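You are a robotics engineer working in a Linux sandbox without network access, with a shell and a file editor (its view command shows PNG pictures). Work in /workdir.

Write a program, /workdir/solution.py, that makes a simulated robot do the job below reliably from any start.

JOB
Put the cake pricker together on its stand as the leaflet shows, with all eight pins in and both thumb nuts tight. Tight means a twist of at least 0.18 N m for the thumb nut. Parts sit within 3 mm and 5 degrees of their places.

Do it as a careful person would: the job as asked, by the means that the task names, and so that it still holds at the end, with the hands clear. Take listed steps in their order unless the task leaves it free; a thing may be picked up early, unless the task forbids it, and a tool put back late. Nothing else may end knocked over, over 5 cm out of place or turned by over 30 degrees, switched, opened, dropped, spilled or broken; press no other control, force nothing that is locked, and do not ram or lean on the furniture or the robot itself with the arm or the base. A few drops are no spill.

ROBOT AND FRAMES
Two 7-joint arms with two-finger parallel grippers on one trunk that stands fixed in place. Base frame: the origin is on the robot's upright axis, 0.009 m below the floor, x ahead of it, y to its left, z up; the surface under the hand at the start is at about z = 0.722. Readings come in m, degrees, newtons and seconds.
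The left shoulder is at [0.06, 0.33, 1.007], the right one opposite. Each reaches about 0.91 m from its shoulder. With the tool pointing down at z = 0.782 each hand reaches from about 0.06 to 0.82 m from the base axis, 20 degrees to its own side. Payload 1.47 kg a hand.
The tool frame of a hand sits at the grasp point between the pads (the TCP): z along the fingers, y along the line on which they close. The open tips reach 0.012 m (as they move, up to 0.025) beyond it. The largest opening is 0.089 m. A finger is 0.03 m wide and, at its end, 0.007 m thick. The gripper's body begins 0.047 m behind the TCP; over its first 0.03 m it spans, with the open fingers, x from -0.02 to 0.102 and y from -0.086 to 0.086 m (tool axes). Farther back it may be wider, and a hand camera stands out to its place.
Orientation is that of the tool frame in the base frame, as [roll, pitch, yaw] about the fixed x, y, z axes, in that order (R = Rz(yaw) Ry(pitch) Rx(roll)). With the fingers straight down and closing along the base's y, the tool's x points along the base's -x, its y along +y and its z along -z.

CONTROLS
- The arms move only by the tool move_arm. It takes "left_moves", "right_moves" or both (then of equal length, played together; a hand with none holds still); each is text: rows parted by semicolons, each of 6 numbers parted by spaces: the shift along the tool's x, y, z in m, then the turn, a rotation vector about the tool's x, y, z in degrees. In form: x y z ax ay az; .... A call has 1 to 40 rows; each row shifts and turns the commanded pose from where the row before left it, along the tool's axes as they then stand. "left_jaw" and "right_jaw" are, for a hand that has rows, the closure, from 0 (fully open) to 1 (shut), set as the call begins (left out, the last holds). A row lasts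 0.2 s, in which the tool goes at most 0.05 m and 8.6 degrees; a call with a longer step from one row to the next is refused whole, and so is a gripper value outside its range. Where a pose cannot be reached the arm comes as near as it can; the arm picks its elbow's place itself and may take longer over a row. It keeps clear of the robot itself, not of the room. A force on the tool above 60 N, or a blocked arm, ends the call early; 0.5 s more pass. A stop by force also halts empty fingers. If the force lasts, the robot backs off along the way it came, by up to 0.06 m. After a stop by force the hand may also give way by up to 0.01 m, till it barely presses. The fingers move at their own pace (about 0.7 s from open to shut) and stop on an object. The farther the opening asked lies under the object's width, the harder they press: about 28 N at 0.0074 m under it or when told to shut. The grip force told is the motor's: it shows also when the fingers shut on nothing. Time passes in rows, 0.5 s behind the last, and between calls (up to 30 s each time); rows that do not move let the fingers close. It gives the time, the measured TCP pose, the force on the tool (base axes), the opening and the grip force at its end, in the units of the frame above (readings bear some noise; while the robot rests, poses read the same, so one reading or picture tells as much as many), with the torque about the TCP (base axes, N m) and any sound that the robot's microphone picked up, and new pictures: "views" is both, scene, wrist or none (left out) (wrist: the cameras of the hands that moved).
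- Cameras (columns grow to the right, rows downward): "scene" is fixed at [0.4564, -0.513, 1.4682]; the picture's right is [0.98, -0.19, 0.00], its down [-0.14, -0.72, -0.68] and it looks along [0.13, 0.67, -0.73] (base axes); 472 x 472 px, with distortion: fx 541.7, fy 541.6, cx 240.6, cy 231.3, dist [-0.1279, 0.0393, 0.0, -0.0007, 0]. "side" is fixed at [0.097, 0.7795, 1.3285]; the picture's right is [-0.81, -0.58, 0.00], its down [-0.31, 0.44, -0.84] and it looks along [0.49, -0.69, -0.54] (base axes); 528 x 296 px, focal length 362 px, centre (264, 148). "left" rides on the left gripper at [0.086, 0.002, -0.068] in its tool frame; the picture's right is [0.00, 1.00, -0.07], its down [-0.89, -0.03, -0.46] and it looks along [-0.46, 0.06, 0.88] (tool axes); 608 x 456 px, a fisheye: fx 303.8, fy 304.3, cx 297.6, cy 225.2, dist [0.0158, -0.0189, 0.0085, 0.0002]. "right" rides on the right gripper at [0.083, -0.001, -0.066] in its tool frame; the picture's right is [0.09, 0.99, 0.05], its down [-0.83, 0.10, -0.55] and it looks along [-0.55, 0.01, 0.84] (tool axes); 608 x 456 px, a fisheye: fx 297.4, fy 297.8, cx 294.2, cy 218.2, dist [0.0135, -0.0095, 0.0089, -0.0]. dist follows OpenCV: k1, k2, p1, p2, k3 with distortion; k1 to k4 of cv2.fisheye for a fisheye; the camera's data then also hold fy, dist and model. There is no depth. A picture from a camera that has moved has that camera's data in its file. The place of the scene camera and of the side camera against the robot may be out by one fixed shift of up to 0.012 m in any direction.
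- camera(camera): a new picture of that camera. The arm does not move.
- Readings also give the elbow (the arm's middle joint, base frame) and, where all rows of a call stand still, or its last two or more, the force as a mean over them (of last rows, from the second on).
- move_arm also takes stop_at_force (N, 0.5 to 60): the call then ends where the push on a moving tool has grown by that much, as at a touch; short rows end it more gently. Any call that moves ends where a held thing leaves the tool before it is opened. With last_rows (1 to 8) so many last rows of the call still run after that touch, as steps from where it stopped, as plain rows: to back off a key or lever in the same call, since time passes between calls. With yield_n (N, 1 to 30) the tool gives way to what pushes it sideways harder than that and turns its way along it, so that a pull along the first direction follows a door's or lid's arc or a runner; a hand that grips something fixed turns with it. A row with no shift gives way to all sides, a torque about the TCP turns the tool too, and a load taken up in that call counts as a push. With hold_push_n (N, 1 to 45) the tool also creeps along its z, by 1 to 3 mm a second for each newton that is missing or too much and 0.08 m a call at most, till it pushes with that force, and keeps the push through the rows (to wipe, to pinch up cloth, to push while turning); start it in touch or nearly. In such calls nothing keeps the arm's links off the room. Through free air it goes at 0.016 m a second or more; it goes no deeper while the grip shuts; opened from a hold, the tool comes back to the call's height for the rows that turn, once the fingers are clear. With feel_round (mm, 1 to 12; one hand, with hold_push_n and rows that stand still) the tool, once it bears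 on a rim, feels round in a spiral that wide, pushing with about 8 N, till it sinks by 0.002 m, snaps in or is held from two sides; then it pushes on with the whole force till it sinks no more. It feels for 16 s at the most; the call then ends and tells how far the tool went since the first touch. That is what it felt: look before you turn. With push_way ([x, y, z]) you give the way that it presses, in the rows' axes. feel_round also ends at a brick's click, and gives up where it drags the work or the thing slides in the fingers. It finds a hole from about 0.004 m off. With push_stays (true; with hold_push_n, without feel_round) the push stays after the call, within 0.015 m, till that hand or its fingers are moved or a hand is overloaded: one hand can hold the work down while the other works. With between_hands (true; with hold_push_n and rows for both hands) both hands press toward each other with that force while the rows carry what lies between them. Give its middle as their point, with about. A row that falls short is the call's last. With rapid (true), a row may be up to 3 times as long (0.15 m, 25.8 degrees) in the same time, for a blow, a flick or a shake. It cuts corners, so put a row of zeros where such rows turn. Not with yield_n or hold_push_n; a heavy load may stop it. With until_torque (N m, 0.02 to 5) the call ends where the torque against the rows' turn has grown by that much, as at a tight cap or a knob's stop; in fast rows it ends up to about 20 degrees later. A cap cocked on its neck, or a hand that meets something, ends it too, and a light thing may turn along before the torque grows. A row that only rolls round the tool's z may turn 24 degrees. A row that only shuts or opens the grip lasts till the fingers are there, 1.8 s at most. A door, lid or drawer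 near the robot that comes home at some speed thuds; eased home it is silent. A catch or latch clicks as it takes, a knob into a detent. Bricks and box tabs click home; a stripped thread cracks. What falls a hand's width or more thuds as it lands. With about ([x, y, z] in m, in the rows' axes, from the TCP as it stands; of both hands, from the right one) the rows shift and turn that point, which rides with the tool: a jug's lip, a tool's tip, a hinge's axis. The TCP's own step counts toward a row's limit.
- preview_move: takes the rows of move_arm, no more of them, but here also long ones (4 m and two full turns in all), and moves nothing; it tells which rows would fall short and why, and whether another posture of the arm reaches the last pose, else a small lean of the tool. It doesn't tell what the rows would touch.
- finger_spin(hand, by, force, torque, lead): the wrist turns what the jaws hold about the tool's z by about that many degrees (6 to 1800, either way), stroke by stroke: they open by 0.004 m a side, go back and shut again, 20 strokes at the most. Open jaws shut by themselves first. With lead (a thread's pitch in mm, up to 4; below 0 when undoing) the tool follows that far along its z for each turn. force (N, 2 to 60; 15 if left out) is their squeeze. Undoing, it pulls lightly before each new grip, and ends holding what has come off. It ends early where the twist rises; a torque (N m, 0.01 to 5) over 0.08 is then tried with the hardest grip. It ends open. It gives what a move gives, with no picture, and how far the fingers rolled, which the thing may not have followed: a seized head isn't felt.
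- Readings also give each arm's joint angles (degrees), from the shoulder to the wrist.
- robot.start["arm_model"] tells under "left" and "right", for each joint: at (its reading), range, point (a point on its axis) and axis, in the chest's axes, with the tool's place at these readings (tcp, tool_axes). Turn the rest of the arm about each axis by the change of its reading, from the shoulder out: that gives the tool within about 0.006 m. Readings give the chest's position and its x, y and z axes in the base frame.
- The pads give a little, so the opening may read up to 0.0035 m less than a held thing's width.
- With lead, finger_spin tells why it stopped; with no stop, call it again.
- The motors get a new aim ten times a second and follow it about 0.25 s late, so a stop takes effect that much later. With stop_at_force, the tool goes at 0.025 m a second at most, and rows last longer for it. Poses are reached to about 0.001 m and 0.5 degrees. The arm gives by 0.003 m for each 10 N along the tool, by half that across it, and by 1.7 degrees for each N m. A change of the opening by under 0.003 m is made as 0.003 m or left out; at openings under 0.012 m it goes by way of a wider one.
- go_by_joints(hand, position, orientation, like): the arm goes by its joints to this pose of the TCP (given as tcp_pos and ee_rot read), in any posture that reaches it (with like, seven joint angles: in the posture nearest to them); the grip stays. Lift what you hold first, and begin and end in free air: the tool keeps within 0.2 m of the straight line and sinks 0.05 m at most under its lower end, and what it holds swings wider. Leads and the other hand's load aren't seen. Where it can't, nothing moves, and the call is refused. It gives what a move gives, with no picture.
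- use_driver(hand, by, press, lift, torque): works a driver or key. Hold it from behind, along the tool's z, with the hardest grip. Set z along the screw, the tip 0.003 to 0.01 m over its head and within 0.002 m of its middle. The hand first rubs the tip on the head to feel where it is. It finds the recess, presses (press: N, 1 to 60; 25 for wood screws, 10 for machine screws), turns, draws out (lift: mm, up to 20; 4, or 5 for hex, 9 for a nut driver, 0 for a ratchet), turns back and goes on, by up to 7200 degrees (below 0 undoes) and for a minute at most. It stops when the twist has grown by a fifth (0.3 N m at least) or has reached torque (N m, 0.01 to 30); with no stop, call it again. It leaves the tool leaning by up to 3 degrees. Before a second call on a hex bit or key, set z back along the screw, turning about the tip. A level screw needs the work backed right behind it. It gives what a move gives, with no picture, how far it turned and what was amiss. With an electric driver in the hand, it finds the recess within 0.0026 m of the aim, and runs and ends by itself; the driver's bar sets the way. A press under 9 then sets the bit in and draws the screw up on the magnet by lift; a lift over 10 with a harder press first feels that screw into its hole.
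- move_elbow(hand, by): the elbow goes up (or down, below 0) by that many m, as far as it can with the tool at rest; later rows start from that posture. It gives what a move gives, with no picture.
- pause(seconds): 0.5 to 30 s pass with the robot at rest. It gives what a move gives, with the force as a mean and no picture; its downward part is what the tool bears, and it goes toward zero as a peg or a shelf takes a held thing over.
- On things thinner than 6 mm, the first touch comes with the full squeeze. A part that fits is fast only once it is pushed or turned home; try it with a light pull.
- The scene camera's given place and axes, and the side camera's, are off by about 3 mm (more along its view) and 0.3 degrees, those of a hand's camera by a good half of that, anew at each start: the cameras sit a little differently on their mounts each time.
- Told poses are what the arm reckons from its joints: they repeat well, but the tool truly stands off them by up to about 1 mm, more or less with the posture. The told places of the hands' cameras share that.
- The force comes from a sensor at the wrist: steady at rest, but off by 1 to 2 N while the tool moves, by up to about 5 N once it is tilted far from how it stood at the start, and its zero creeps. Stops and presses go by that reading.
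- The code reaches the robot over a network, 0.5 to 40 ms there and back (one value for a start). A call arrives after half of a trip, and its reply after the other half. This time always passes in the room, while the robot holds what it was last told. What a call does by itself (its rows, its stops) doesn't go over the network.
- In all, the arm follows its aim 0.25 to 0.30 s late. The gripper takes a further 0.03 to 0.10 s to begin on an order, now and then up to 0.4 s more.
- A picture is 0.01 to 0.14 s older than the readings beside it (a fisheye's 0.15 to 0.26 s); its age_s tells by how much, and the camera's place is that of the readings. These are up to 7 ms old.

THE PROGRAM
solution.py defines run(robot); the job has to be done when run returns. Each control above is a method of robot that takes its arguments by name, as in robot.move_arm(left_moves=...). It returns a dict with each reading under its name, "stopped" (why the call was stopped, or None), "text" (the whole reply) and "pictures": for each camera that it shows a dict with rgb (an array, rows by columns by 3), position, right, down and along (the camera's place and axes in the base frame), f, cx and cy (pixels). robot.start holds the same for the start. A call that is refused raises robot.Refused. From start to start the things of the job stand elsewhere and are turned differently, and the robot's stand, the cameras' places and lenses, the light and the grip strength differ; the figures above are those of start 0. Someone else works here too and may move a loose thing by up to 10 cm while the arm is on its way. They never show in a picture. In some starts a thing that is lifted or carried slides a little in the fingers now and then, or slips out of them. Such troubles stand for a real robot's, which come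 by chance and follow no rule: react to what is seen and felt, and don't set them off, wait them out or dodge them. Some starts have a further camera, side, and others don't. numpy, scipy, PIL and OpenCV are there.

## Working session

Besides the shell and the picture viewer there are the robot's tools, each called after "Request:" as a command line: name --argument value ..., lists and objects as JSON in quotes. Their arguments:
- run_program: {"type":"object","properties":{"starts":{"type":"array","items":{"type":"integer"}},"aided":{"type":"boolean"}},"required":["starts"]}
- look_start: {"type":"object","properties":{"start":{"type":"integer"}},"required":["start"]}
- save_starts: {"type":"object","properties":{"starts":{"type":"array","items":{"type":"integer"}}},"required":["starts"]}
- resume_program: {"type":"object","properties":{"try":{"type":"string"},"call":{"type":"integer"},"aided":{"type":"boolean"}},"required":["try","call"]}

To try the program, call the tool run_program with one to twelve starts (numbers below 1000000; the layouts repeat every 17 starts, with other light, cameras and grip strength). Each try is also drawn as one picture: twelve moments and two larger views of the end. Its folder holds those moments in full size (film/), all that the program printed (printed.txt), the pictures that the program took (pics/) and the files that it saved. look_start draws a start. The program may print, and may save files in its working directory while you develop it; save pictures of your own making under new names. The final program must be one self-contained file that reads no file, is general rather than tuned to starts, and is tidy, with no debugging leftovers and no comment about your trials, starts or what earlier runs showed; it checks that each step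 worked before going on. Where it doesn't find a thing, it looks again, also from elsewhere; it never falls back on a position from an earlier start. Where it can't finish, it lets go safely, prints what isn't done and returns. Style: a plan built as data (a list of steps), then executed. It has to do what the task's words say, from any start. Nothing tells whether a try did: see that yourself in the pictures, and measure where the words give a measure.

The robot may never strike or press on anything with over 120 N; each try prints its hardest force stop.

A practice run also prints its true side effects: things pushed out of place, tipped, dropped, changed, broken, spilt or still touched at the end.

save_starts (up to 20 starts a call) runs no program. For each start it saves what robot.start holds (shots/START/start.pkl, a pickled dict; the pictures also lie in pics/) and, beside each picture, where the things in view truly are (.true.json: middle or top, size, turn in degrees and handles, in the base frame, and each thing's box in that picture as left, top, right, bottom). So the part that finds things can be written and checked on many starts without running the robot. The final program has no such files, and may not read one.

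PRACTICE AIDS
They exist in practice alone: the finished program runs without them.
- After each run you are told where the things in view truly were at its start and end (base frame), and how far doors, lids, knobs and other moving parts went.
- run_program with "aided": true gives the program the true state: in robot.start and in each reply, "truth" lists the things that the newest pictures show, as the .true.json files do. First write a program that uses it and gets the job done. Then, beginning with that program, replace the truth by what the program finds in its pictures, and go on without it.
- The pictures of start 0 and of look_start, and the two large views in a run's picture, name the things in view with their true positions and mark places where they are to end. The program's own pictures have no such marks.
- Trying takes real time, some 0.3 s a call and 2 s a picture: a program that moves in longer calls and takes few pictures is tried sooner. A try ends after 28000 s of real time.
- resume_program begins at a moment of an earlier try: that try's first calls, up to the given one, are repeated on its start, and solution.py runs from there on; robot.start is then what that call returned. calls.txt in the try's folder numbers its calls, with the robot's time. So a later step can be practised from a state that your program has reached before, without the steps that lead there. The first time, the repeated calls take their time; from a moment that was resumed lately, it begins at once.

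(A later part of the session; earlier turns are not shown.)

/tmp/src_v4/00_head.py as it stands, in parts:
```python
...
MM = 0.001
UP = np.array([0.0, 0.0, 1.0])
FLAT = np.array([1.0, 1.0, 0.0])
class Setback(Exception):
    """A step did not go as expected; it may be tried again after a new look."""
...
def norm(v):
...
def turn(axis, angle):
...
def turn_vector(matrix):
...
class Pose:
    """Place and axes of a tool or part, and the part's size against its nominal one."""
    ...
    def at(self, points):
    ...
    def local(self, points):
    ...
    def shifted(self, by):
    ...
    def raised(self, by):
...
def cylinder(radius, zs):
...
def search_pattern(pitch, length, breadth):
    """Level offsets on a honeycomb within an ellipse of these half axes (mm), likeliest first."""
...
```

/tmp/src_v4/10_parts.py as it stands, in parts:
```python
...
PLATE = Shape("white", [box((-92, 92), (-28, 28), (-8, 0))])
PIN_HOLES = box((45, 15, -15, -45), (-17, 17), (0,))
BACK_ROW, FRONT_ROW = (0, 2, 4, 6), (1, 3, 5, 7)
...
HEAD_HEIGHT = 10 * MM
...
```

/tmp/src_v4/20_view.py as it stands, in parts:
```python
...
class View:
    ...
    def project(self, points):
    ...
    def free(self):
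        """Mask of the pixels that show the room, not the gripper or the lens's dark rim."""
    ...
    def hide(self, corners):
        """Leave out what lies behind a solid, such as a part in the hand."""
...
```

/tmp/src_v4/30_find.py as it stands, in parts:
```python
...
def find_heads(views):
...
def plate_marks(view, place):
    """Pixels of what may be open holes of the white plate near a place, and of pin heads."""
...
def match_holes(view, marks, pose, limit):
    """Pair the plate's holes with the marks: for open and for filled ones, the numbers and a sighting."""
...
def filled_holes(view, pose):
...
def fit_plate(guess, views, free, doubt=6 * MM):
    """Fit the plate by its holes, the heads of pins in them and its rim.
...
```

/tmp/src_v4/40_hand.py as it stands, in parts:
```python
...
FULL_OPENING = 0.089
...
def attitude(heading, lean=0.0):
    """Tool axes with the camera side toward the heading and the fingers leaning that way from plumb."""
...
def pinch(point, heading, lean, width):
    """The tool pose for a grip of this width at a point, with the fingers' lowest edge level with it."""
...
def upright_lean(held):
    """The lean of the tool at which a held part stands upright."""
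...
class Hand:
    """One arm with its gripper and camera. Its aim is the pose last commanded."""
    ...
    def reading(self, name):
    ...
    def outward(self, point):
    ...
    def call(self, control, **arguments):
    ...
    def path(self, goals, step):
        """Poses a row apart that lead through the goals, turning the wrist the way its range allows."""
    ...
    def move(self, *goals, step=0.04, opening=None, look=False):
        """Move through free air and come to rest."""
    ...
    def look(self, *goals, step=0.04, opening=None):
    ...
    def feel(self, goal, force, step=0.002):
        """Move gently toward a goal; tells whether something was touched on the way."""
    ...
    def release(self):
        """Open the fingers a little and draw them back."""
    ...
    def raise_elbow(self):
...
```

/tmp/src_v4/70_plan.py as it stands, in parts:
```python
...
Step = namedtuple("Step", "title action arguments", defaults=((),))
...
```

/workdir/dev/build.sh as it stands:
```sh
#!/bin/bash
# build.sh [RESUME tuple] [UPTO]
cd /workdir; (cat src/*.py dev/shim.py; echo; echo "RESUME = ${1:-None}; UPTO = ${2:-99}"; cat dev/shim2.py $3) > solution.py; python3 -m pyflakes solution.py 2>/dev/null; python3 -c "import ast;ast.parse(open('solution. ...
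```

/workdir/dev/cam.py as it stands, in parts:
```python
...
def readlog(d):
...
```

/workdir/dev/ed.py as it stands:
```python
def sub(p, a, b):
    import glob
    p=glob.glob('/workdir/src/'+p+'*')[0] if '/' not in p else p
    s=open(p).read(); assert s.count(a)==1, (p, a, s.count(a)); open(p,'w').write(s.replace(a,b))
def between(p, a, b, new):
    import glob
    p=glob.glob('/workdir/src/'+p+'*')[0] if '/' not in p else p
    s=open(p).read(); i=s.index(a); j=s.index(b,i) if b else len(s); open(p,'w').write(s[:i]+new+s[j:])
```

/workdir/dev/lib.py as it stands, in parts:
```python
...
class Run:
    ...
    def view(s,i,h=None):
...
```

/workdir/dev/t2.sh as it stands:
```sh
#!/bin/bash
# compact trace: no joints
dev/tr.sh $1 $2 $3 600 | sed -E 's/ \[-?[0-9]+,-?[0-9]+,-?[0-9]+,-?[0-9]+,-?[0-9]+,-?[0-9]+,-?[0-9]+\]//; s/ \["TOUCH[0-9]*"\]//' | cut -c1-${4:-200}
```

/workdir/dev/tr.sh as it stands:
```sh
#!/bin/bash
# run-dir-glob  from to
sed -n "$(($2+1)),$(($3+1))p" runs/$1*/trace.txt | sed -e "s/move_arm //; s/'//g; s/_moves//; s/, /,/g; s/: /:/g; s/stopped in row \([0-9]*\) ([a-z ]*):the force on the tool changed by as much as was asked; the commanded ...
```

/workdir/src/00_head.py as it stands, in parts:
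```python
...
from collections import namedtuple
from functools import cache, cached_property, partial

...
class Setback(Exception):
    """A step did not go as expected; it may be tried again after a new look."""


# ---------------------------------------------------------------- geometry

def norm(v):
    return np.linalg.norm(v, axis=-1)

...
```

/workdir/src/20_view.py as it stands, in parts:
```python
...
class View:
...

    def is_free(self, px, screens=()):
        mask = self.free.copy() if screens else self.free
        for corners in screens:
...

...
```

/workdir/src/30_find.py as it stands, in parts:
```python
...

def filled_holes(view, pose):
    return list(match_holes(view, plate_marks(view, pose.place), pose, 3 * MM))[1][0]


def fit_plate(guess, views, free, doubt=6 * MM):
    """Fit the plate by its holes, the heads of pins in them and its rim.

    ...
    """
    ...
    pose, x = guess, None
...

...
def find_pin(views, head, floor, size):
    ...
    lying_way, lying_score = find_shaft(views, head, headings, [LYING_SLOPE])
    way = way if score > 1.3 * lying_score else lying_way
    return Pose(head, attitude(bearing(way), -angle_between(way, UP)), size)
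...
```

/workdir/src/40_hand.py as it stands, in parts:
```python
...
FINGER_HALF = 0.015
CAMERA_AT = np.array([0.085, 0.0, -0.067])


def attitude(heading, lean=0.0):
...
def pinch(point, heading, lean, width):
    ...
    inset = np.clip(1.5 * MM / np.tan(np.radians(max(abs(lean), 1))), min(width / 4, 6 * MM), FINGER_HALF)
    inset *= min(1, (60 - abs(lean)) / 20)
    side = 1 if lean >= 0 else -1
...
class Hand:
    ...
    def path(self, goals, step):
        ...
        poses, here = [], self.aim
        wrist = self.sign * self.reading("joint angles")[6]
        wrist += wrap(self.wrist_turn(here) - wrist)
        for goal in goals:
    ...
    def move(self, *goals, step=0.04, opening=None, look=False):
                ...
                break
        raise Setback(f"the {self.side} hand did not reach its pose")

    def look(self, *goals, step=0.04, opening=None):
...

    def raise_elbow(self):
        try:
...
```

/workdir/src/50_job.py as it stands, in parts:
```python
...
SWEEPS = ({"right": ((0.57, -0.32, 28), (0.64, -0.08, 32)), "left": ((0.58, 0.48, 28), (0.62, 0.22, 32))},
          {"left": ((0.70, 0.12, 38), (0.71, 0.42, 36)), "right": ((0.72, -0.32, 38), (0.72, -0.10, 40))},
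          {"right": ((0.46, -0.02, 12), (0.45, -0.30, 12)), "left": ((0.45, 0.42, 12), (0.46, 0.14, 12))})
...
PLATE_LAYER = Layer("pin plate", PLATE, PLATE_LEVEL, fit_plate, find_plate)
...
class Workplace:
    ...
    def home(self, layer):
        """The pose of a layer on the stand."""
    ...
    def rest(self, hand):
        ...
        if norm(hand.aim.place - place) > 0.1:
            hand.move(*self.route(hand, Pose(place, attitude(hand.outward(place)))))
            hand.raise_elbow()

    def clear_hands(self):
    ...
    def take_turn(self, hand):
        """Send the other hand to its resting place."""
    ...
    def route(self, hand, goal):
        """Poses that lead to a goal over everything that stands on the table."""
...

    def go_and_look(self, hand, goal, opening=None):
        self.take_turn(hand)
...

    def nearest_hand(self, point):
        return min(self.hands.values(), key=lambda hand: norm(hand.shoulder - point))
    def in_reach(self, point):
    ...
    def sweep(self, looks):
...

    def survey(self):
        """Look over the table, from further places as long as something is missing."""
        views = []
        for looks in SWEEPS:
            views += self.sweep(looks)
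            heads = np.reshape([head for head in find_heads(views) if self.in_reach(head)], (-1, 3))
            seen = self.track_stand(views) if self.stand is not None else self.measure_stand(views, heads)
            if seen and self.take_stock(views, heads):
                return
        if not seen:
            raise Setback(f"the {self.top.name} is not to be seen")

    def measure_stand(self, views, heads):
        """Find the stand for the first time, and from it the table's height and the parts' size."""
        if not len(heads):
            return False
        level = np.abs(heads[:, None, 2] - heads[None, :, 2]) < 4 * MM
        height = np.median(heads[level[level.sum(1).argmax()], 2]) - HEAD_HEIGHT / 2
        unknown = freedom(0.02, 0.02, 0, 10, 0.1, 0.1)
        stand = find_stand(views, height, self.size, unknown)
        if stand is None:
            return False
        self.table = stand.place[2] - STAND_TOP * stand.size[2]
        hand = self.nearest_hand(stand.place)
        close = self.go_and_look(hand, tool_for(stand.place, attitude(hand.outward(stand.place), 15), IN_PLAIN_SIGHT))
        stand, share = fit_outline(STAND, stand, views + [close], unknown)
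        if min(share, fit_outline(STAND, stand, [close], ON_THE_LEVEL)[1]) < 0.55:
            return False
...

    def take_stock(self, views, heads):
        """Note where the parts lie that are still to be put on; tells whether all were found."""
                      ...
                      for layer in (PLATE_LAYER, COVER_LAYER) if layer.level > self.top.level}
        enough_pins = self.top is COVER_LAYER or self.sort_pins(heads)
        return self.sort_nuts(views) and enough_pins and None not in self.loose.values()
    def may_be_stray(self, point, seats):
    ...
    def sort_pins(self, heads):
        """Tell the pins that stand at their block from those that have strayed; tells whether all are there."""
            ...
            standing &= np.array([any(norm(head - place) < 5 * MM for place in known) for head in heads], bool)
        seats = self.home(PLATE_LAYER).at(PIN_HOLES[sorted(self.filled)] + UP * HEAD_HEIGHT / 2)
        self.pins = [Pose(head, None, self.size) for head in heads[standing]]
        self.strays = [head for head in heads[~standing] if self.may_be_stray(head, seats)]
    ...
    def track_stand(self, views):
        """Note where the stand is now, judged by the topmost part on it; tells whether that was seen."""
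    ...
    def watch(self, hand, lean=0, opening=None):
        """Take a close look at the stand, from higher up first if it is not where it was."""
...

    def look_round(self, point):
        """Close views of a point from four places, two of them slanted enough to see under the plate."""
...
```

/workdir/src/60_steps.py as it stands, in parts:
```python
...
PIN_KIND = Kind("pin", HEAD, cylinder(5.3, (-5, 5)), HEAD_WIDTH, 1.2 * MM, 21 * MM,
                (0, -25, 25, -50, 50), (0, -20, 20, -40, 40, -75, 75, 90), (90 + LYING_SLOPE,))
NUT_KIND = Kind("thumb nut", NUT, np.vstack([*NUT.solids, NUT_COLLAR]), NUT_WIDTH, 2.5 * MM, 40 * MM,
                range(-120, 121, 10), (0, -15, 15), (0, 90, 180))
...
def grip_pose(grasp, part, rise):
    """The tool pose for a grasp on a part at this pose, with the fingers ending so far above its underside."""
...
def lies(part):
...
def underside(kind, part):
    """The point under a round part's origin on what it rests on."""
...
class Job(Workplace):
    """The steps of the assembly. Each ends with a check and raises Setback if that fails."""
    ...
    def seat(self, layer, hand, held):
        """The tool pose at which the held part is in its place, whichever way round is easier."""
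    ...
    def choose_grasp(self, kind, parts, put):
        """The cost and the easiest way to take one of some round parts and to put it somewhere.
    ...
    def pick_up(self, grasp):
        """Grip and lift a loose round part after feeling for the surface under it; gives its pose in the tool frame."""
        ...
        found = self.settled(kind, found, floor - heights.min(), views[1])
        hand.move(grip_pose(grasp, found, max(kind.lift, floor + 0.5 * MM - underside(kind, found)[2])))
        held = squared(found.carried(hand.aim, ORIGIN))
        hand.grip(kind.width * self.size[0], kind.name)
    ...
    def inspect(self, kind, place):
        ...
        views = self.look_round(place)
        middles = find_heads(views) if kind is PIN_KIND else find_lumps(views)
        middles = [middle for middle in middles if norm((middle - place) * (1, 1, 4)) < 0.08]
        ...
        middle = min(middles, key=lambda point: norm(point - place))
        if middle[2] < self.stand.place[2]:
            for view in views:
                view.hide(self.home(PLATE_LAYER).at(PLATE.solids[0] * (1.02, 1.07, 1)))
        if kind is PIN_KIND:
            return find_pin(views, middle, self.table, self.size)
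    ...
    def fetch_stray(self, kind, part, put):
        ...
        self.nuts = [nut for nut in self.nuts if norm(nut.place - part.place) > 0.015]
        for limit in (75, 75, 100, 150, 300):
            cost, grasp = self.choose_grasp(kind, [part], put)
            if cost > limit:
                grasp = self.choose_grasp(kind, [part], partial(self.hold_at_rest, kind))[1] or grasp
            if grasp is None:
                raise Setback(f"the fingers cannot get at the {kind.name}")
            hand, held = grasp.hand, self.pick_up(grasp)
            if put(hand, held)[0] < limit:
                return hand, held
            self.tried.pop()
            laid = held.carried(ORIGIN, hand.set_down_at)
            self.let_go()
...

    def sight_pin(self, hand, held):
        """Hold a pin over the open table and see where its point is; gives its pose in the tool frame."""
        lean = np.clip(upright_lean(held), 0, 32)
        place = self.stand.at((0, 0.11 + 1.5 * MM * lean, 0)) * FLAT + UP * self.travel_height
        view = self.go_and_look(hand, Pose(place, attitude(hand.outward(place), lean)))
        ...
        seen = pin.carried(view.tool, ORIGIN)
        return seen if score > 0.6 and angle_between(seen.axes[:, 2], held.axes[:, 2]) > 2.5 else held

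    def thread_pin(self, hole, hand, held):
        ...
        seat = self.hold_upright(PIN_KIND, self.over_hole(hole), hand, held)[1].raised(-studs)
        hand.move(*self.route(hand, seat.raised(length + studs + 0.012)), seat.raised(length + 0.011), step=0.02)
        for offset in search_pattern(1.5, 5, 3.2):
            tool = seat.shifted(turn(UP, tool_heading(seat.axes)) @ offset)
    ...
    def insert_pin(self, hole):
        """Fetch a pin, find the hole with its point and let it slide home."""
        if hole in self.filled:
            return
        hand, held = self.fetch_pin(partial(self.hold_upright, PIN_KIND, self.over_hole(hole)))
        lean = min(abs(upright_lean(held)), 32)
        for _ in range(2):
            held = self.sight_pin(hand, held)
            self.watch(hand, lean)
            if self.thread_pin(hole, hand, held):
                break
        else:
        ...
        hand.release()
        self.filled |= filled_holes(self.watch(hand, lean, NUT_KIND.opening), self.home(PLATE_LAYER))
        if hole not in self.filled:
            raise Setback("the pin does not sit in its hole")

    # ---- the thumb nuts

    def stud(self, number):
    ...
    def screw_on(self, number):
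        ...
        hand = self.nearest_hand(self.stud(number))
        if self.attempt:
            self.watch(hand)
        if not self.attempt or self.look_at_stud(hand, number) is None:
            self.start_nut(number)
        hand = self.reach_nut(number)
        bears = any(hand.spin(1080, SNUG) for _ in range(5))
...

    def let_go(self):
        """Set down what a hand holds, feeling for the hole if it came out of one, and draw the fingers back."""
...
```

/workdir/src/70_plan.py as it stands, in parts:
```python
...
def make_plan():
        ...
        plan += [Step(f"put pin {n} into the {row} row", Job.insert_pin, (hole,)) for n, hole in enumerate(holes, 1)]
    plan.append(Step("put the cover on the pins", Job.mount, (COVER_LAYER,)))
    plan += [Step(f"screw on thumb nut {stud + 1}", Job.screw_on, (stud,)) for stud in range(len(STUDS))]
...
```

```bash
cd /workdir; python3 dev/zoom.py /tmp/m.png 5 260 39_26:169+173,679,171,802,60 39_26:306+310,548,-216,800,60 39_25:278,615,102,767,70; dev/t2.sh 039_start26 311 316 130; dev/t2.sh 039_start26 273 275 130; cat > /tmp/p1.py <<'EOF'
import sys; sys.path.insert(0,'/workdir/dev')
from lib import *
ims=[]
for n,ii in (('39_25',(54,106,311)),('39_27',(254,300))):
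    R=Run(n)
    for i in ii:
        v=R.view(i); c=v.project(v.tool.at((-0.01,0,0.022))).astype(int); h=70
        ims.append(cv2.resize(np.clip(v.rgb[c[1]-h:c[1]+h,c[0]-h:c[0]+h,::-1],0,255).astype(np.uint8),(260,260),interpolation=cv2.INTER_CUBIC))
cv2.imwrite('/tmp/m.png',np.vstack([cv2.imread('/tmp/m.png'),np.hstack(ims)]))
EOF
python3 /tmp/p1.py; grep -h " point " runs/039_*/notes.txt | awk '{printf "%s>%s/%s/%s  ", $4,$6,$8,$9}'
```

```text
311 {right:3} 816.1 [0.5521,-0.2207,0.8558] [-180.0,-15.8,144.3] [-0.1,-0.4,-0.7] [0.08,0.01,0.0] 0.0207 0.0  
312 {right:13,saf:3} 819.2 [0.5456,-0.2162,0.8272] [-180.0,-15.8,144.3] [-0.3,-0.4,-0.4] [0.07,-0.02,0.0] 0.0207 0.1  
313 {right:8,saf:3} 821.0 [0.5457,-0.2156,0.8223] [-180.0,-15.8,144.3] [-0.4,-0.4,-0.2] [0.05,-0.01,0.0] 0.0204 0.1 TOUCH6
314 {right:3} 822.1 [0.5459,-0.2157,0.8229] [179.8,-16.3,143.9] [-0.1,-0.4,-0.7] [0.07,0.02,0.0] 0.0207 0.0  
315 {right:3,right_jaw:1.0} 823.5 [0.5459,-0.2157,0.8229] [179.8,-16.3,143.9] [-0.2,-0.4,-0.8] [0.08,0.01,-0.01] 0.0 22.7  
316 {right:3,right_jaw:0.91} 824.9 [0.5459,-0.2157,0.8229] [179.8,-16.3,143.9] [-0.2,-0.3,-0.8] [0.06,0.0,0.0] 0.0081 0.0  
273 {left:8,saf:3} 712.6 [0.6823,0.1797,0.8212] [179.8,-47.8,-56.7] [0.1,-0.1,0.6] [0.0,0.03,-0.04] 0.0213 0.4 TOUCH7
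274 {left:3} 713.8 [0.6841,0.1783,0.822] [179.9,-47.8,-56.8] [0.3,0.1,0.0] [-0.01,0.03,-0.06] 0.0213 0.1  
275 {left:3,left_jaw:1.0} 715.2 [0.6843,0.1787,0.8223] [179.8,-48.1,-56.5] [2.1,-0.7,-0.1] [-0.04,0.01,0.13] 0.0177 27.6  
0.0>1.0/-0.9/q1.34  -0.0>-1.3/0.2/q1.33  0.0>-0.2/0.4/q1.35  8.0>8.2/-0.4/q1.40  8.0>9.4/0.4/q1.37  16.0>14.4/-2.3/q1.44  8.0>7.8/0.3/q1.50  69.2>74.9/5.4/q1.37  74.9>69.0/0.3/q1.33  8.0>7.0/1.7/q1.53  8.0>7.0/1.3/q1.49  -0.0>1.3/0.5/q1.47  4.0>4.5/-0.3/q1.43  12.0>8.7/-0.2/q1.49  16.0>16.3/-1.4/q1.37  16.0>15.2/0.8/q1.46  -0.0>-0.5/-0.1/q1.47  -0.0>0.1/-0.2/q1.46  28.0>25.1/-0.2/q1.43  20.0>19.6/-0.4/q1.41  16.0>17.3/-0.6/q1.49  8.0>7.8/0.3/q1.45  20.0>20.4/0.6/q1.44  24.0>24.3/-0.3/q1.45  16.0>17.2/0.3/q1.37  12.0>9.4/1.3/q1.33  -68.9>-47.1/-1.9/q0.58  0.0>-0.5/0.1/q1.32  -37.2>-48.3/-0.7/q0.94  -0.0>0.6/-0.0/q1.32  -0.0>-0.0/0.4/q1.30  -0.0>-0.7/-0.8/q1.30  -0.0>-0.4/0.8/q1.30  4.0>2.8/-0.5/q1.27  44.0>30.7/-7.6/q0.94  69.2>67.4/-5.5/q0.93  67.4>60.4/-6.4/q1.05  8.0>7.4/-0.0/q1.36  
```

View /tmp/m.png

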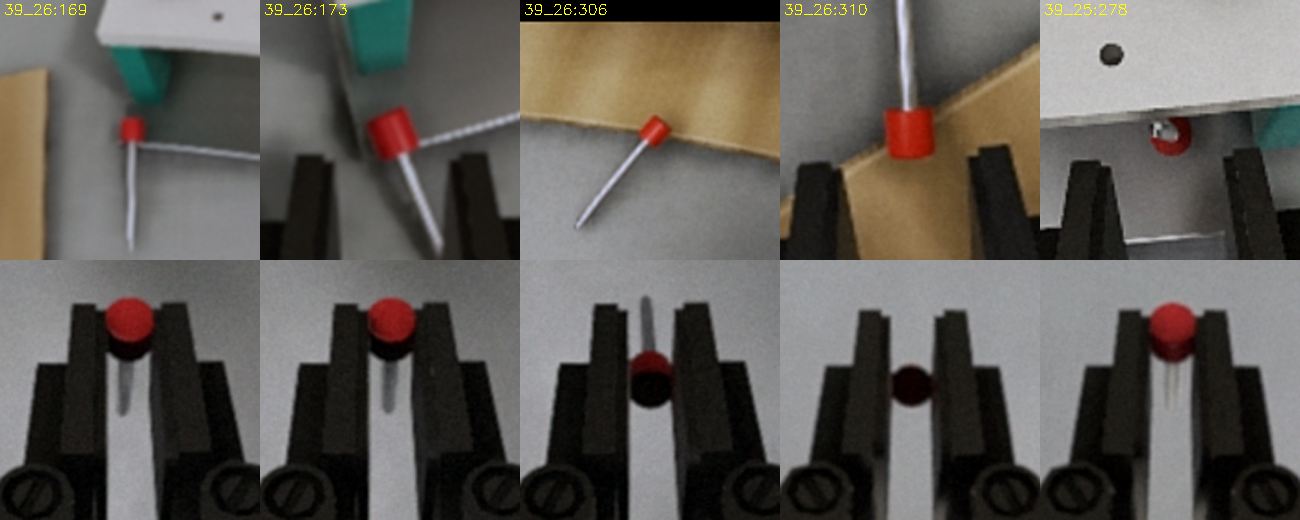

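```bash
cd /workdir; cat > dev/x_prev.py <<'EOF'

def _run(robot):
    h = Hand(robot, 'left'); h.raise_elbow()
    for goal in (Pose((0.5,0.2,0.8), attitude(-144, 44)), Pose((0.5,0.2,0.8), attitude(-20, 16)), Pose((0.31,0.3,0.87), attitude(-20, 25))):
        here, rows = h.aim, []
        for pose in h.path([goal], 0.04)[::-3][::-1]:
            rows.append(" ".join(f"{v:.6f}" for v in np.append(here.local(pose.place), turn_vector(here.axes.T @ pose.axes)))); here = pose
        r = robot._r.preview_move(left_moves="; ".join(rows)); print(len(rows), {k: str(v)[:900] for k, v in r.items()})
EOF
dev/build.sh None 99 dev/x_prev.py
```

```text
(no output)
```

Request:
resume_program --try "039_start27" --call 1

```text
start 27: the program ran to its end; ended at 8 s after 4 calls; force stops 0; side effects: none; picture: runs/040_start27/film.png
truly, at the start (base frame, m): pricker stand middle [0.653, 0.155, 0.742], turned -100.0 degrees; pin plate middle [0.591, 0.439, 0.742], turned -100.0 degrees; pricker pin middle [0.661, -0.017, 0.746], turned -100.0 degrees; pricker pin middle [0.654, -0.056, 0.746], turned -143.0 degrees; pricker pin middle [0.648, -0.094, 0.746], turned -132.0 degrees; pricker pin middle [0.637, -0.149, 0.746], turned -141.0 degrees; pricker pin middle [0.613, -0.009, 0.746], turned -100.0 degrees; pricker pin middle [0.606, -0.048, 0.746], turned -16.0 degrees; pricker pin middle [0.6, -0.086, 0.746], turned -42.0 degrees; pricker pin middle [0.594, -0.124, 0.746], turned 43.0 degrees; pricker cover middle [0.705, 0.444, 0.749], turned 56.0 degrees; thumb nut middle [0.756, 0.212, 0.714], turned -86.0 degrees; thumb nut middle [0.678, -0.107, 0.722], turned 28.0 degrees; pin board middle [0.622, -0.07, 0.736], turned -100.0 degrees
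truly, at the end (base frame, m): pricker stand middle [0.653, 0.155, 0.742], turned -100.0 degrees; pin plate middle [0.591, 0.439, 0.742], turned -100.0 degrees; pricker pin middle [0.661, -0.017, 0.746], turned -100.0 degrees; pricker pin middle [0.654, -0.056, 0.746], turned -143.0 degrees; pricker pin middle [0.648, -0.094, 0.746], turned -132.0 degrees; pricker pin middle [0.637, -0.149, 0.746], turned -141.0 degrees; pricker pin middle [0.613, -0.009, 0.746], turned -100.0 degrees; pricker pin middle [0.606, -0.048, 0.746], turned -16.0 degrees; pricker pin middle [0.6, -0.086, 0.746], turned -42.0 degrees; pricker pin middle [0.594, -0.124, 0.746], turned 43.0 degrees; pricker cover middle [0.705, 0.444, 0.749], turned 56.0 degrees; thumb nut middle [0.756, 0.212, 0.714], turned -86.0 degrees; thumb nut middle [0.678, -0.107, 0.722], turned 28.0 degrees; pin board middle [0.622, -0.07, 0.736], turned -100.0 degrees; plate board middle [0.662, 0.44, 0.716], turned -100.0 degrees
10 {'stopped': 'None', 'text': 'every row is in reach', 'every row is in reach': '', 'pictures': '{}'}
4 {'stopped': 'None', 'text': 'every row is in reach', 'every row is in reach': '', 'pictures': '{}'}
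4 {'stopped': 'None', 'text': 'every row is in reach', 'every row is in reach': '', 'pictures': '{}'}
```

```bash
cd /workdir; python3 - <<'EOF'
import sys; sys.path.insert(0,'/workdir/dev')
from lib import *
L=readlog('39_27')
m=L[0][2]['arm_model']['left']; print('range',m['range']); print('at',m['at']); print(np.array(m['point']).round(3).tolist())
for i in (0,369,370,382,383,386,388,396,397,402): print(i,L[i][0],np.round(L[i][2]['left_joint angles']).astype(int),L[i][2]['left_elbow'],L[i][2]['left_tcp_pos'],L[i][2]['left_ee_rot'])
L=readlog('39_18')
for i in (163,164,167,169,180,181): print(i,L[i][0],np.round(L[i][2]['left_joint angles']).astype(int),L[i][2]['left_elbow'],L[i][2]['left_tcp_pos'])
EOF
```

```text
range [[-175.0, 175.0], [-116.0, 118.0], [-175.0, 175.0], [-3.0, 181.0], [-175.0, 175.0], [-95.0, 178.0], [-175.0, 175.0]]
at [82.69, -29.91, -48.02, 118.04, -21.93, 83.5, -138.61]
[[0.06, 0.33, 0.0], [0.06, 0.33, 0.0], [0.041, 0.475, 0.254], [0.084, 0.45, 0.272], [0.365, 0.241, 0.304], [0.365, 0.241, 0.304], [0.422, 0.191, 0.207]]
0 start [  83  -30  -48  118  -22   84 -139] [0.0839, 0.4498, 1.278] [0.4215, 0.191, 1.0645] [180.0, 0.0, 180.0]
369 move_arm [-120   -2  132  127   -6   20   12] [0.116, 0.3119, 1.2989] [0.6199, 0.22, 0.9804] [-180.0, -32.0, -5.3]
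370 move_arm [-128  -54  152   64   26   59  -12] [0.243, 0.136, 1.139] [0.6379, -0.0846, 0.834] [180.0, -7.8, -35.5]
382 move_arm [-120  -25  132  110   25   48  -16] [0.172, 0.217, 1.259] [0.6014, 0.1714, 0.8878] [-179.9, -7.9, -16.2]
383 move_arm [-139   32  131  162  -44   21   17] [-0.0081, 0.4422, 1.274] [0.437, 0.3107, 0.8881] [-180.0, -25.0, -13.4]
386 move_arm [-132  -11  136  124   14   39  -18] [0.149, 0.2842, 1.2869] [0.5737, 0.2792, 0.8879] [-179.9, -10.0, -13.4]
388 move_arm [-158  -24  173  127 -169   18  176] [0.215, 0.274, 1.255] [0.576, 0.2005, 0.7727] [-179.9, -47.8, -8.5]
396 move_arm [-159  -22  173  122 -168   12  174] [0.2101, 0.2801, 1.2591] [0.5979, 0.1999, 0.8058] [-179.9, -47.9, -8.5]
397 move_arm [-175  -62  156   49 -124  -95   55] [0.3422, 0.3271, 1.1021] [0.5718, 0.2173, 0.9067] [-179.9, -40.0, -107.1]
402 move_arm [-175  -62  160   51 -128  -95   48] [0.3421, 0.322, 1.1019] [0.5546, 0.2068, 0.8952] [-178.2, -40.8, -116.1]
163 move_arm [ -2   2  13 127 -10  19  14] [0.1231, 0.3199, 1.2979] [0.6199, 0.2194, 0.9678]
164 move_arm [ 10 -35  -1 174  16  18 -27] [-0.0619, 0.3541, 1.278] [0.3838, 0.2741, 0.8754]
167 move_arm [ -8   1  21 135   2  34 -11] [0.117, 0.3189, 1.2991] [0.5142, 0.221, 0.8746]
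169 move_arm [ -1  30  24 116 -19  38 -31] [0.248, 0.312, 1.237] [0.5421, 0.1339, 0.7634]
180 move_arm [ -12   22   31  127  -19   36 -111] [0.2131, 0.334, 1.262] [0.507, 0.171, 0.7793]
181 move_arm [ -4 -52  11 180  31  30 -38] [-0.138, 0.3079, 1.2279] [0.3419, 0.305, 0.8757]
```

```bash
cd /workdir/dev; python3 - <<'EOF'
from ed import *
sub('00','''from functools import''','''from contextlib import suppress
from copy import copy
from functools import''')
sub('00','''after a new look."""

''','''after a new look."""


class OutOfReach(Setback):
    """An arm stopped short of a pose without touching anything."""

''')
sub('20','''    def is_free(self''','''    def without(self, solids):
        """The same view with what lies behind some solids left out."""
        view = copy(self)
        view.free = self.free.copy()
        for corners in solids:
            view.hide(corners)
        return view

    def is_free(self''')
sub('40','inset *= min(1, (60 - abs(lean)) / 20)','inset *= np.clip((48 - abs(lean)) / 16, 0, 1)')
sub('40','''        wrist = self.sign * self.reading("joint angles")[6]
''','''        forearm, bend, roll = self.reading("joint angles")[4:]
        wrist = self.sign * (roll + forearm * np.cos(np.radians(bend)))
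''')
sub('40','''                break
        raise Setback(f"the {self.side} hand did not reach its pose")''','''                raise Setback(f"the {self.side} hand met something on its way")
        raise OutOfReach(f"the {self.side} hand did not reach its pose")''')
between('40','    def raise_elbow(',None,'''    def unwind(self, goal):
        """Take up a pose in free air with the elbow high and the rolling joints far from their ends."""
        if np.abs(self.reading("joint angles")[::2]).max() > 100:
            orientation = Rotation.from_matrix(goal.axes).as_euler("xyz", degrees=True)
            with suppress(self.robot.Refused):
                self.call("go_by_joints", hand=self.side, position=goal.place.tolist(),
                          orientation=orientation.tolist(), like=EASY_POSTURE)
            self.aim = self.pose
        with suppress(self.robot.Refused):
            self.call("move_elbow", hand=self.side, by=0.3)


''')
sub('40','''CAMERA_AT = np.array([0.085, 0.0, -0.067])
''','''CAMERA_AT = np.array([0.085, 0.0, -0.067])
EASY_POSTURE = [0, 0, 0, 130, 0, 60, 0]
''')
sub('50','''            hand.move(*self.route(hand, Pose(place, attitude(hand.outward(place)))))
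            hand.raise_elbow()
''','''            goal = Pose(place, attitude(hand.outward(place)))
            with suppress(OutOfReach):
                hand.move(*self.route(hand, goal))
            hand.unwind(goal)
''')
between('50','    def go_and_look(','    def nearest_hand(','''    def travel(self, hand, goal, **options):
        """Bring a hand to a goal; by way of its resting place if its joints have wound too far for that."""
        self.take_turn(hand)
        try:
            hand.move(*self.route(hand, goal), **options)
        except OutOfReach:
            self.rest(hand)
            hand.move(*self.route(hand, goal), **options)

    def go_and_look(self, hand, goal, opening=None):
        self.travel(hand, goal, opening=opening, look=True)
        return hand.view()

''')
between('50','    def survey(self):','        level = np.abs(heads[:, None, 2]','''    def survey(self):
        """Look over the table, from further places as long as something is missing or setbacks go on."""
        views = []
        for looks in SWEEPS:
            views += self.sweep(looks)
            seen = self.track_stand(views) if self.stand is not None else self.measure_stand(views)
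            if seen and self.take_stock(views) and self.attempt < 3:
                return
        if not seen:
            raise Setback(f"the {self.top.name} is not to be seen")

    def seats(self):
        """Where the middles of the pins' heads belong."""
        return self.home(PLATE_LAYER).at(PIN_HOLES + UP * HEAD_HEIGHT / 2)

    def loose_heads(self, views):
        """The middles of the heads of the pins that are not in the plate."""
        seated = [self.seats()[hole] + cylinder(6.5, (-6, 6)) for hole in self.filled]
        heads = find_heads([view.without(seated) for view in views])
        return np.reshape([head for head in heads if self.in_reach(head)], (-1, 3))

    def measure_stand(self, views):
        """Find the stand for the first time, and from it the table's height and the parts' size."""
        heads = self.loose_heads(views)
        if not len(heads):
            return False
''')
sub('50','def take_stock(self, views, heads):','def take_stock(self, views):')
sub('50','self.sort_pins(heads)','self.sort_pins(self.loose_heads(views))')
sub('50','''        seats = self.home(PLATE_LAYER).at(PIN_HOLES[sorted(self.filled)] + UP * HEAD_HEIGHT / 2)
''','''        seats = self.seats()[sorted(self.filled)]
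''')
between('50','    def look_round(',None,'''    def count_pins(self, hand, lean=0):
        """Note which holes of the plate have a pin in them."""
        view, plate = self.watch(hand, lean, FULL_OPENING), self.home(PLATE_LAYER)
        (empty, _), (filled, _) = match_holes(view, plate_marks(view, plate.place), plate, 3 * MM)
        self.filled = self.filled - empty | filled
        self.strays = [head for head in self.strays if self.may_be_stray(head, self.seats()[sorted(self.filled)])]

    def look_round(self, point):
        """Close views of a point from four places, two of them slanted enough to see under the plate."""
        hand, views = self.nearest_hand(point), []
        heading, room = hand.outward(point), norm((point - hand.shoulder) * FLAT) - 0.36
        for back, aside in ((0.2, 0.07), (0.2, -0.07), (0.06, -0.07), (0.06, 0.07)):
            back = min(back, room)
            place = point * FLAT + turn(UP, heading) @ (-back, aside, self.travel_height - 0.02)
            goal = Pose(place, attitude(heading, max(0, 125 * back)))
            views.append(hand.look(goal) if views else self.go_and_look(hand, goal, FULL_OPENING))
        return views


''')
between('30','def filled_holes(','def fit_plate(','')
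sub('30','way = way if score > 1.3 * lying_score else lying_way','way = way if score > 1.04 * lying_score and head[2] > floor + 9 * MM else lying_way')

sub('60','''        self.filled |= filled_holes(self.watch(hand, lean, NUT_KIND.opening), self.home(PLATE_LAYER))
''','''        self.count_pins(hand, lean)
''')
sub('60','''        if hole in self.filled:
            return
''','''        if self.attempt:
            self.count_pins(self.nearest_hand(self.stand.place))
        if hole in self.filled:
            return
''')
sub('60','''        for _ in range(2):
            held = self.sight_pin(hand, held)
            self.watch(hand, lean)
            if self.thread_pin(hole, hand, held):
''','''        for plainness in (1.1, 0.6):
            sighted = self.sight_pin(hand, held, plainness) if upright_lean(held) < 30 else held
            self.watch(hand, lean)
            if self.thread_pin(hole, hand, sighted):
''')
sub('60','def sight_pin(self, hand, held):','def sight_pin(self, hand, held, plainness):')
sub('60','lean = np.clip(upright_lean(held), 0, 32)\n        place','lean = max(upright_lean(held), 0)\n        place')
sub('60','score > 0.6 and angle','score > plainness and angle')
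sub('60','''        hand.move(*self.route(hand, seat.raised(length + studs + 0.012)), seat.raised(length + 0.011), step=0.02)
''','''        self.travel(hand, seat.raised(length + 0.011), step=0.02)
''')
sub('60','''    # ---- the thumb nuts
''','''    def check_pins(self):
        """Count the pins once more, and fill any hole that has come empty."""
        self.count_pins(self.nearest_hand(self.stand.place))
        for hole in BACK_ROW + FRONT_ROW:
            if hole not in self.filled:
                self.insert_pin(hole)

    # ---- the thumb nuts
''')
sub('70','''    plan.append(Step("put the cover''','''    plan.append(Step("see that all eight pins are in", Job.check_pins))
    plan.append(Step("put the cover''')
sub('60','middles = find_heads(views) if','middles = self.loose_heads(views) if')
sub('60','''        if middle[2] < self.stand.place[2]:
            for view in views:
                view.hide(self.home(PLATE_LAYER).at(PLATE.solids[0] * (1.02, 1.07, 1)))
''','''        if middle[2] < self.stand.place[2]:
            views = [view.without([self.home(PLATE_LAYER).at(PLATE.solids[0] * (1.02, 1.07, 1))]) for view in views]
''')
sub('60','''        hand.move(grip_pose(grasp, found, max(kind.lift, floor + 0.5 * MM - underside(kind, found)[2])))
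''','''        rise = floor + 0.4 * MM - underside(kind, found)[2]
        hand.move(grip_pose(grasp, found, rise if kind is PIN_KIND else max(rise, kind.lift)))
''')
between('60','        for limit in (75, 75','            self.tried.pop()','''        for limit in (75, 75, 100, 150, 300):
            askew = lies(part) and underside(kind, part)[2] > self.table + 3 * MM
            cost, grasp = self.choose_grasp(kind, [part], put)
            if cost > limit or askew:
                grasp = self.choose_grasp(kind, [part], partial(self.hold_at_rest, kind))[1] or grasp
            if grasp is None:
                raise Setback(f"the fingers cannot get at the {kind.name}")
            hand, held = grasp.hand, self.pick_up(grasp)
            if put(hand, held)[0] < limit and not askew:
                return hand, held
''')
between('60','    def let_go(',None,'''    def set_down(self, hand, goal):
        """Lower what a hand holds until it touches, feeling for the hole if it came out of one."""
        self.travel(hand, goal.raised(0.065))
        for offset in search_pattern(1.5, 2.7, 2.7):
            tool = goal.shifted(offset)
            hand.move(tool.raised(hand.aim.place[2] + 2 * MM - tool.place[2]))
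            hand.feel(tool.raised(-3 * MM), 3, 0.003)
            if hand.aim.place[2] < tool.place[2] + 0.02:
                return

    def let_go(self):
        """Set down what the hands hold, on the open table if its place is out of reach, and draw the fingers back."""
        for hand in sorted(self.hands.values(), key=lambda hand: hand.aim.place[2]):
            if hand.holds and norm(hand.aim.place - hand.set_down_at.place) > 0.012:
                try:
                    self.set_down(hand, hand.set_down_at)
                except OutOfReach:
                    self.set_down(hand, pinch(self.open_spot, hand.outward(self.open_spot), 0, hand.width))
            if hand.holds or hand.aim.place[2] < self.travel_height - 0.04:
                hand.release()
            hand.set_down_at = None


''')
EOF
cd /workdir; cat > dev/x_prev.py <<'EOF'

def _run(robot):
    j = Job(robot); j.table = 0.71
    for side in ('left', 'right'):
        h = j.hands[side]; j.clear_hands(); print(side, 'rest', h.reading('joint angles'))
        h.call('go_by_joints', hand=side, position=[0.52, 0.25 * h.sign, 0.97], orientation=[-179.9, -47.9, -8.5 * h.sign], like=[-159, -22, 173, 122, -168, 12, 174]); h.aim = h.pose
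        print(h.reading('joint angles'), h.reply['t'])
        j.rest(h); print(h.reading('joint angles'), h.reading('elbow'), h.reply['t'])
EOF
dev/build.sh None 99 dev/x_prev.py
```

```text
(no output)
```

Request:
resume_program --try "039_start27" --call 1

```text
start 27: the program ran to its end; ended at 39 s after 10 calls; force stops 0; side effects: none; picture: runs/041_start27/film.png
truly, at the start (base frame, m): pricker stand middle [0.653, 0.155, 0.742], turned -100.0 degrees; pin plate middle [0.591, 0.439, 0.742], turned -100.0 degrees; pricker pin middle [0.661, -0.017, 0.746], turned -100.0 degrees; pricker pin middle [0.654, -0.056, 0.746], turned -143.0 degrees; pricker pin middle [0.648, -0.094, 0.746], turned -132.0 degrees; pricker pin middle [0.637, -0.149, 0.746], turned -141.0 degrees; pricker pin middle [0.613, -0.009, 0.746], turned -100.0 degrees; pricker pin middle [0.606, -0.048, 0.746], turned -16.0 degrees; pricker pin middle [0.6, -0.086, 0.746], turned -42.0 degrees; pricker pin middle [0.594, -0.124, 0.746], turned 43.0 degrees; pricker cover middle [0.705, 0.444, 0.749], turned 56.0 degrees; thumb nut middle [0.756, 0.212, 0.714], turned -86.0 degrees; thumb nut middle [0.678, -0.107, 0.722], turned 28.0 degrees; pin board middle [0.622, -0.07, 0.736], turned -100.0 degrees
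truly, at the end (base frame, m): pricker stand middle [0.653, 0.155, 0.742], turned -100.0 degrees; pin plate middle [0.591, 0.439, 0.742], turned -100.0 degrees; pricker pin middle [0.661, -0.017, 0.746], turned -100.0 degrees; pricker pin middle [0.654, -0.056, 0.746], turned -143.0 degrees; pricker pin middle [0.648, -0.094, 0.746], turned -132.0 degrees; pricker pin middle [0.637, -0.149, 0.746], turned -141.0 degrees; pricker pin middle [0.613, -0.009, 0.746], turned -100.0 degrees; pricker pin middle [0.606, -0.048, 0.746], turned -16.0 degrees; pricker pin middle [0.6, -0.086, 0.746], turned -42.0 degrees; pricker pin middle [0.594, -0.124, 0.746], turned 43.0 degrees; pricker cover middle [0.705, 0.444, 0.749], turned 56.0 degrees; thumb nut middle [0.756, 0.212, 0.714], turned -86.0 degrees; thumb nut middle [0.678, -0.107, 0.722], turned 28.0 degrees; plate board middle [0.662, 0.44, 0.716], turned -100.0 degrees
left rest [15.7, -18.6, -43.0, 117.8, -13.0, 76.6, 11.5]
[-93.2, -60.3, 68.2, 143.6, -75.4, -65.0, 96.2] 17.3
[-16.1, -12.6, -16.6, 125.9, -4.1, 66.3, 3.7] [0.0419, 0.3398, 1.3038] 25.9
right rest [4.3, -15.1, -35.2, 125.8, -9.3, 67.0, 7.7]
[-93.7, -59.9, 68.4, 143.7, -75.2, -65.6, 95.6] 29.4
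[-16.5, -12.6, -16.3, 125.8, -3.8, 66.4, 3.0] [0.0421, -0.3399, 1.304] 39.0
```

```bash
cd /workdir; sed -i "s/^SEED = .*/SEED = 1/; s/^DROP = .*/DROP = {'pin': (0.25, 75), 'thumb nut': (0.6, 40), 'pin plate': (0.0, 50), 'cover': (0.0, 50)}/" dev/x_drop.py; dev/build.sh None 99 dev/x_drop.py; cp -r src /tmp/src_v5; python3 /tmp/g1.py 29_25 | head -1
```

```text
29_25 8 0 2 loose 3
```

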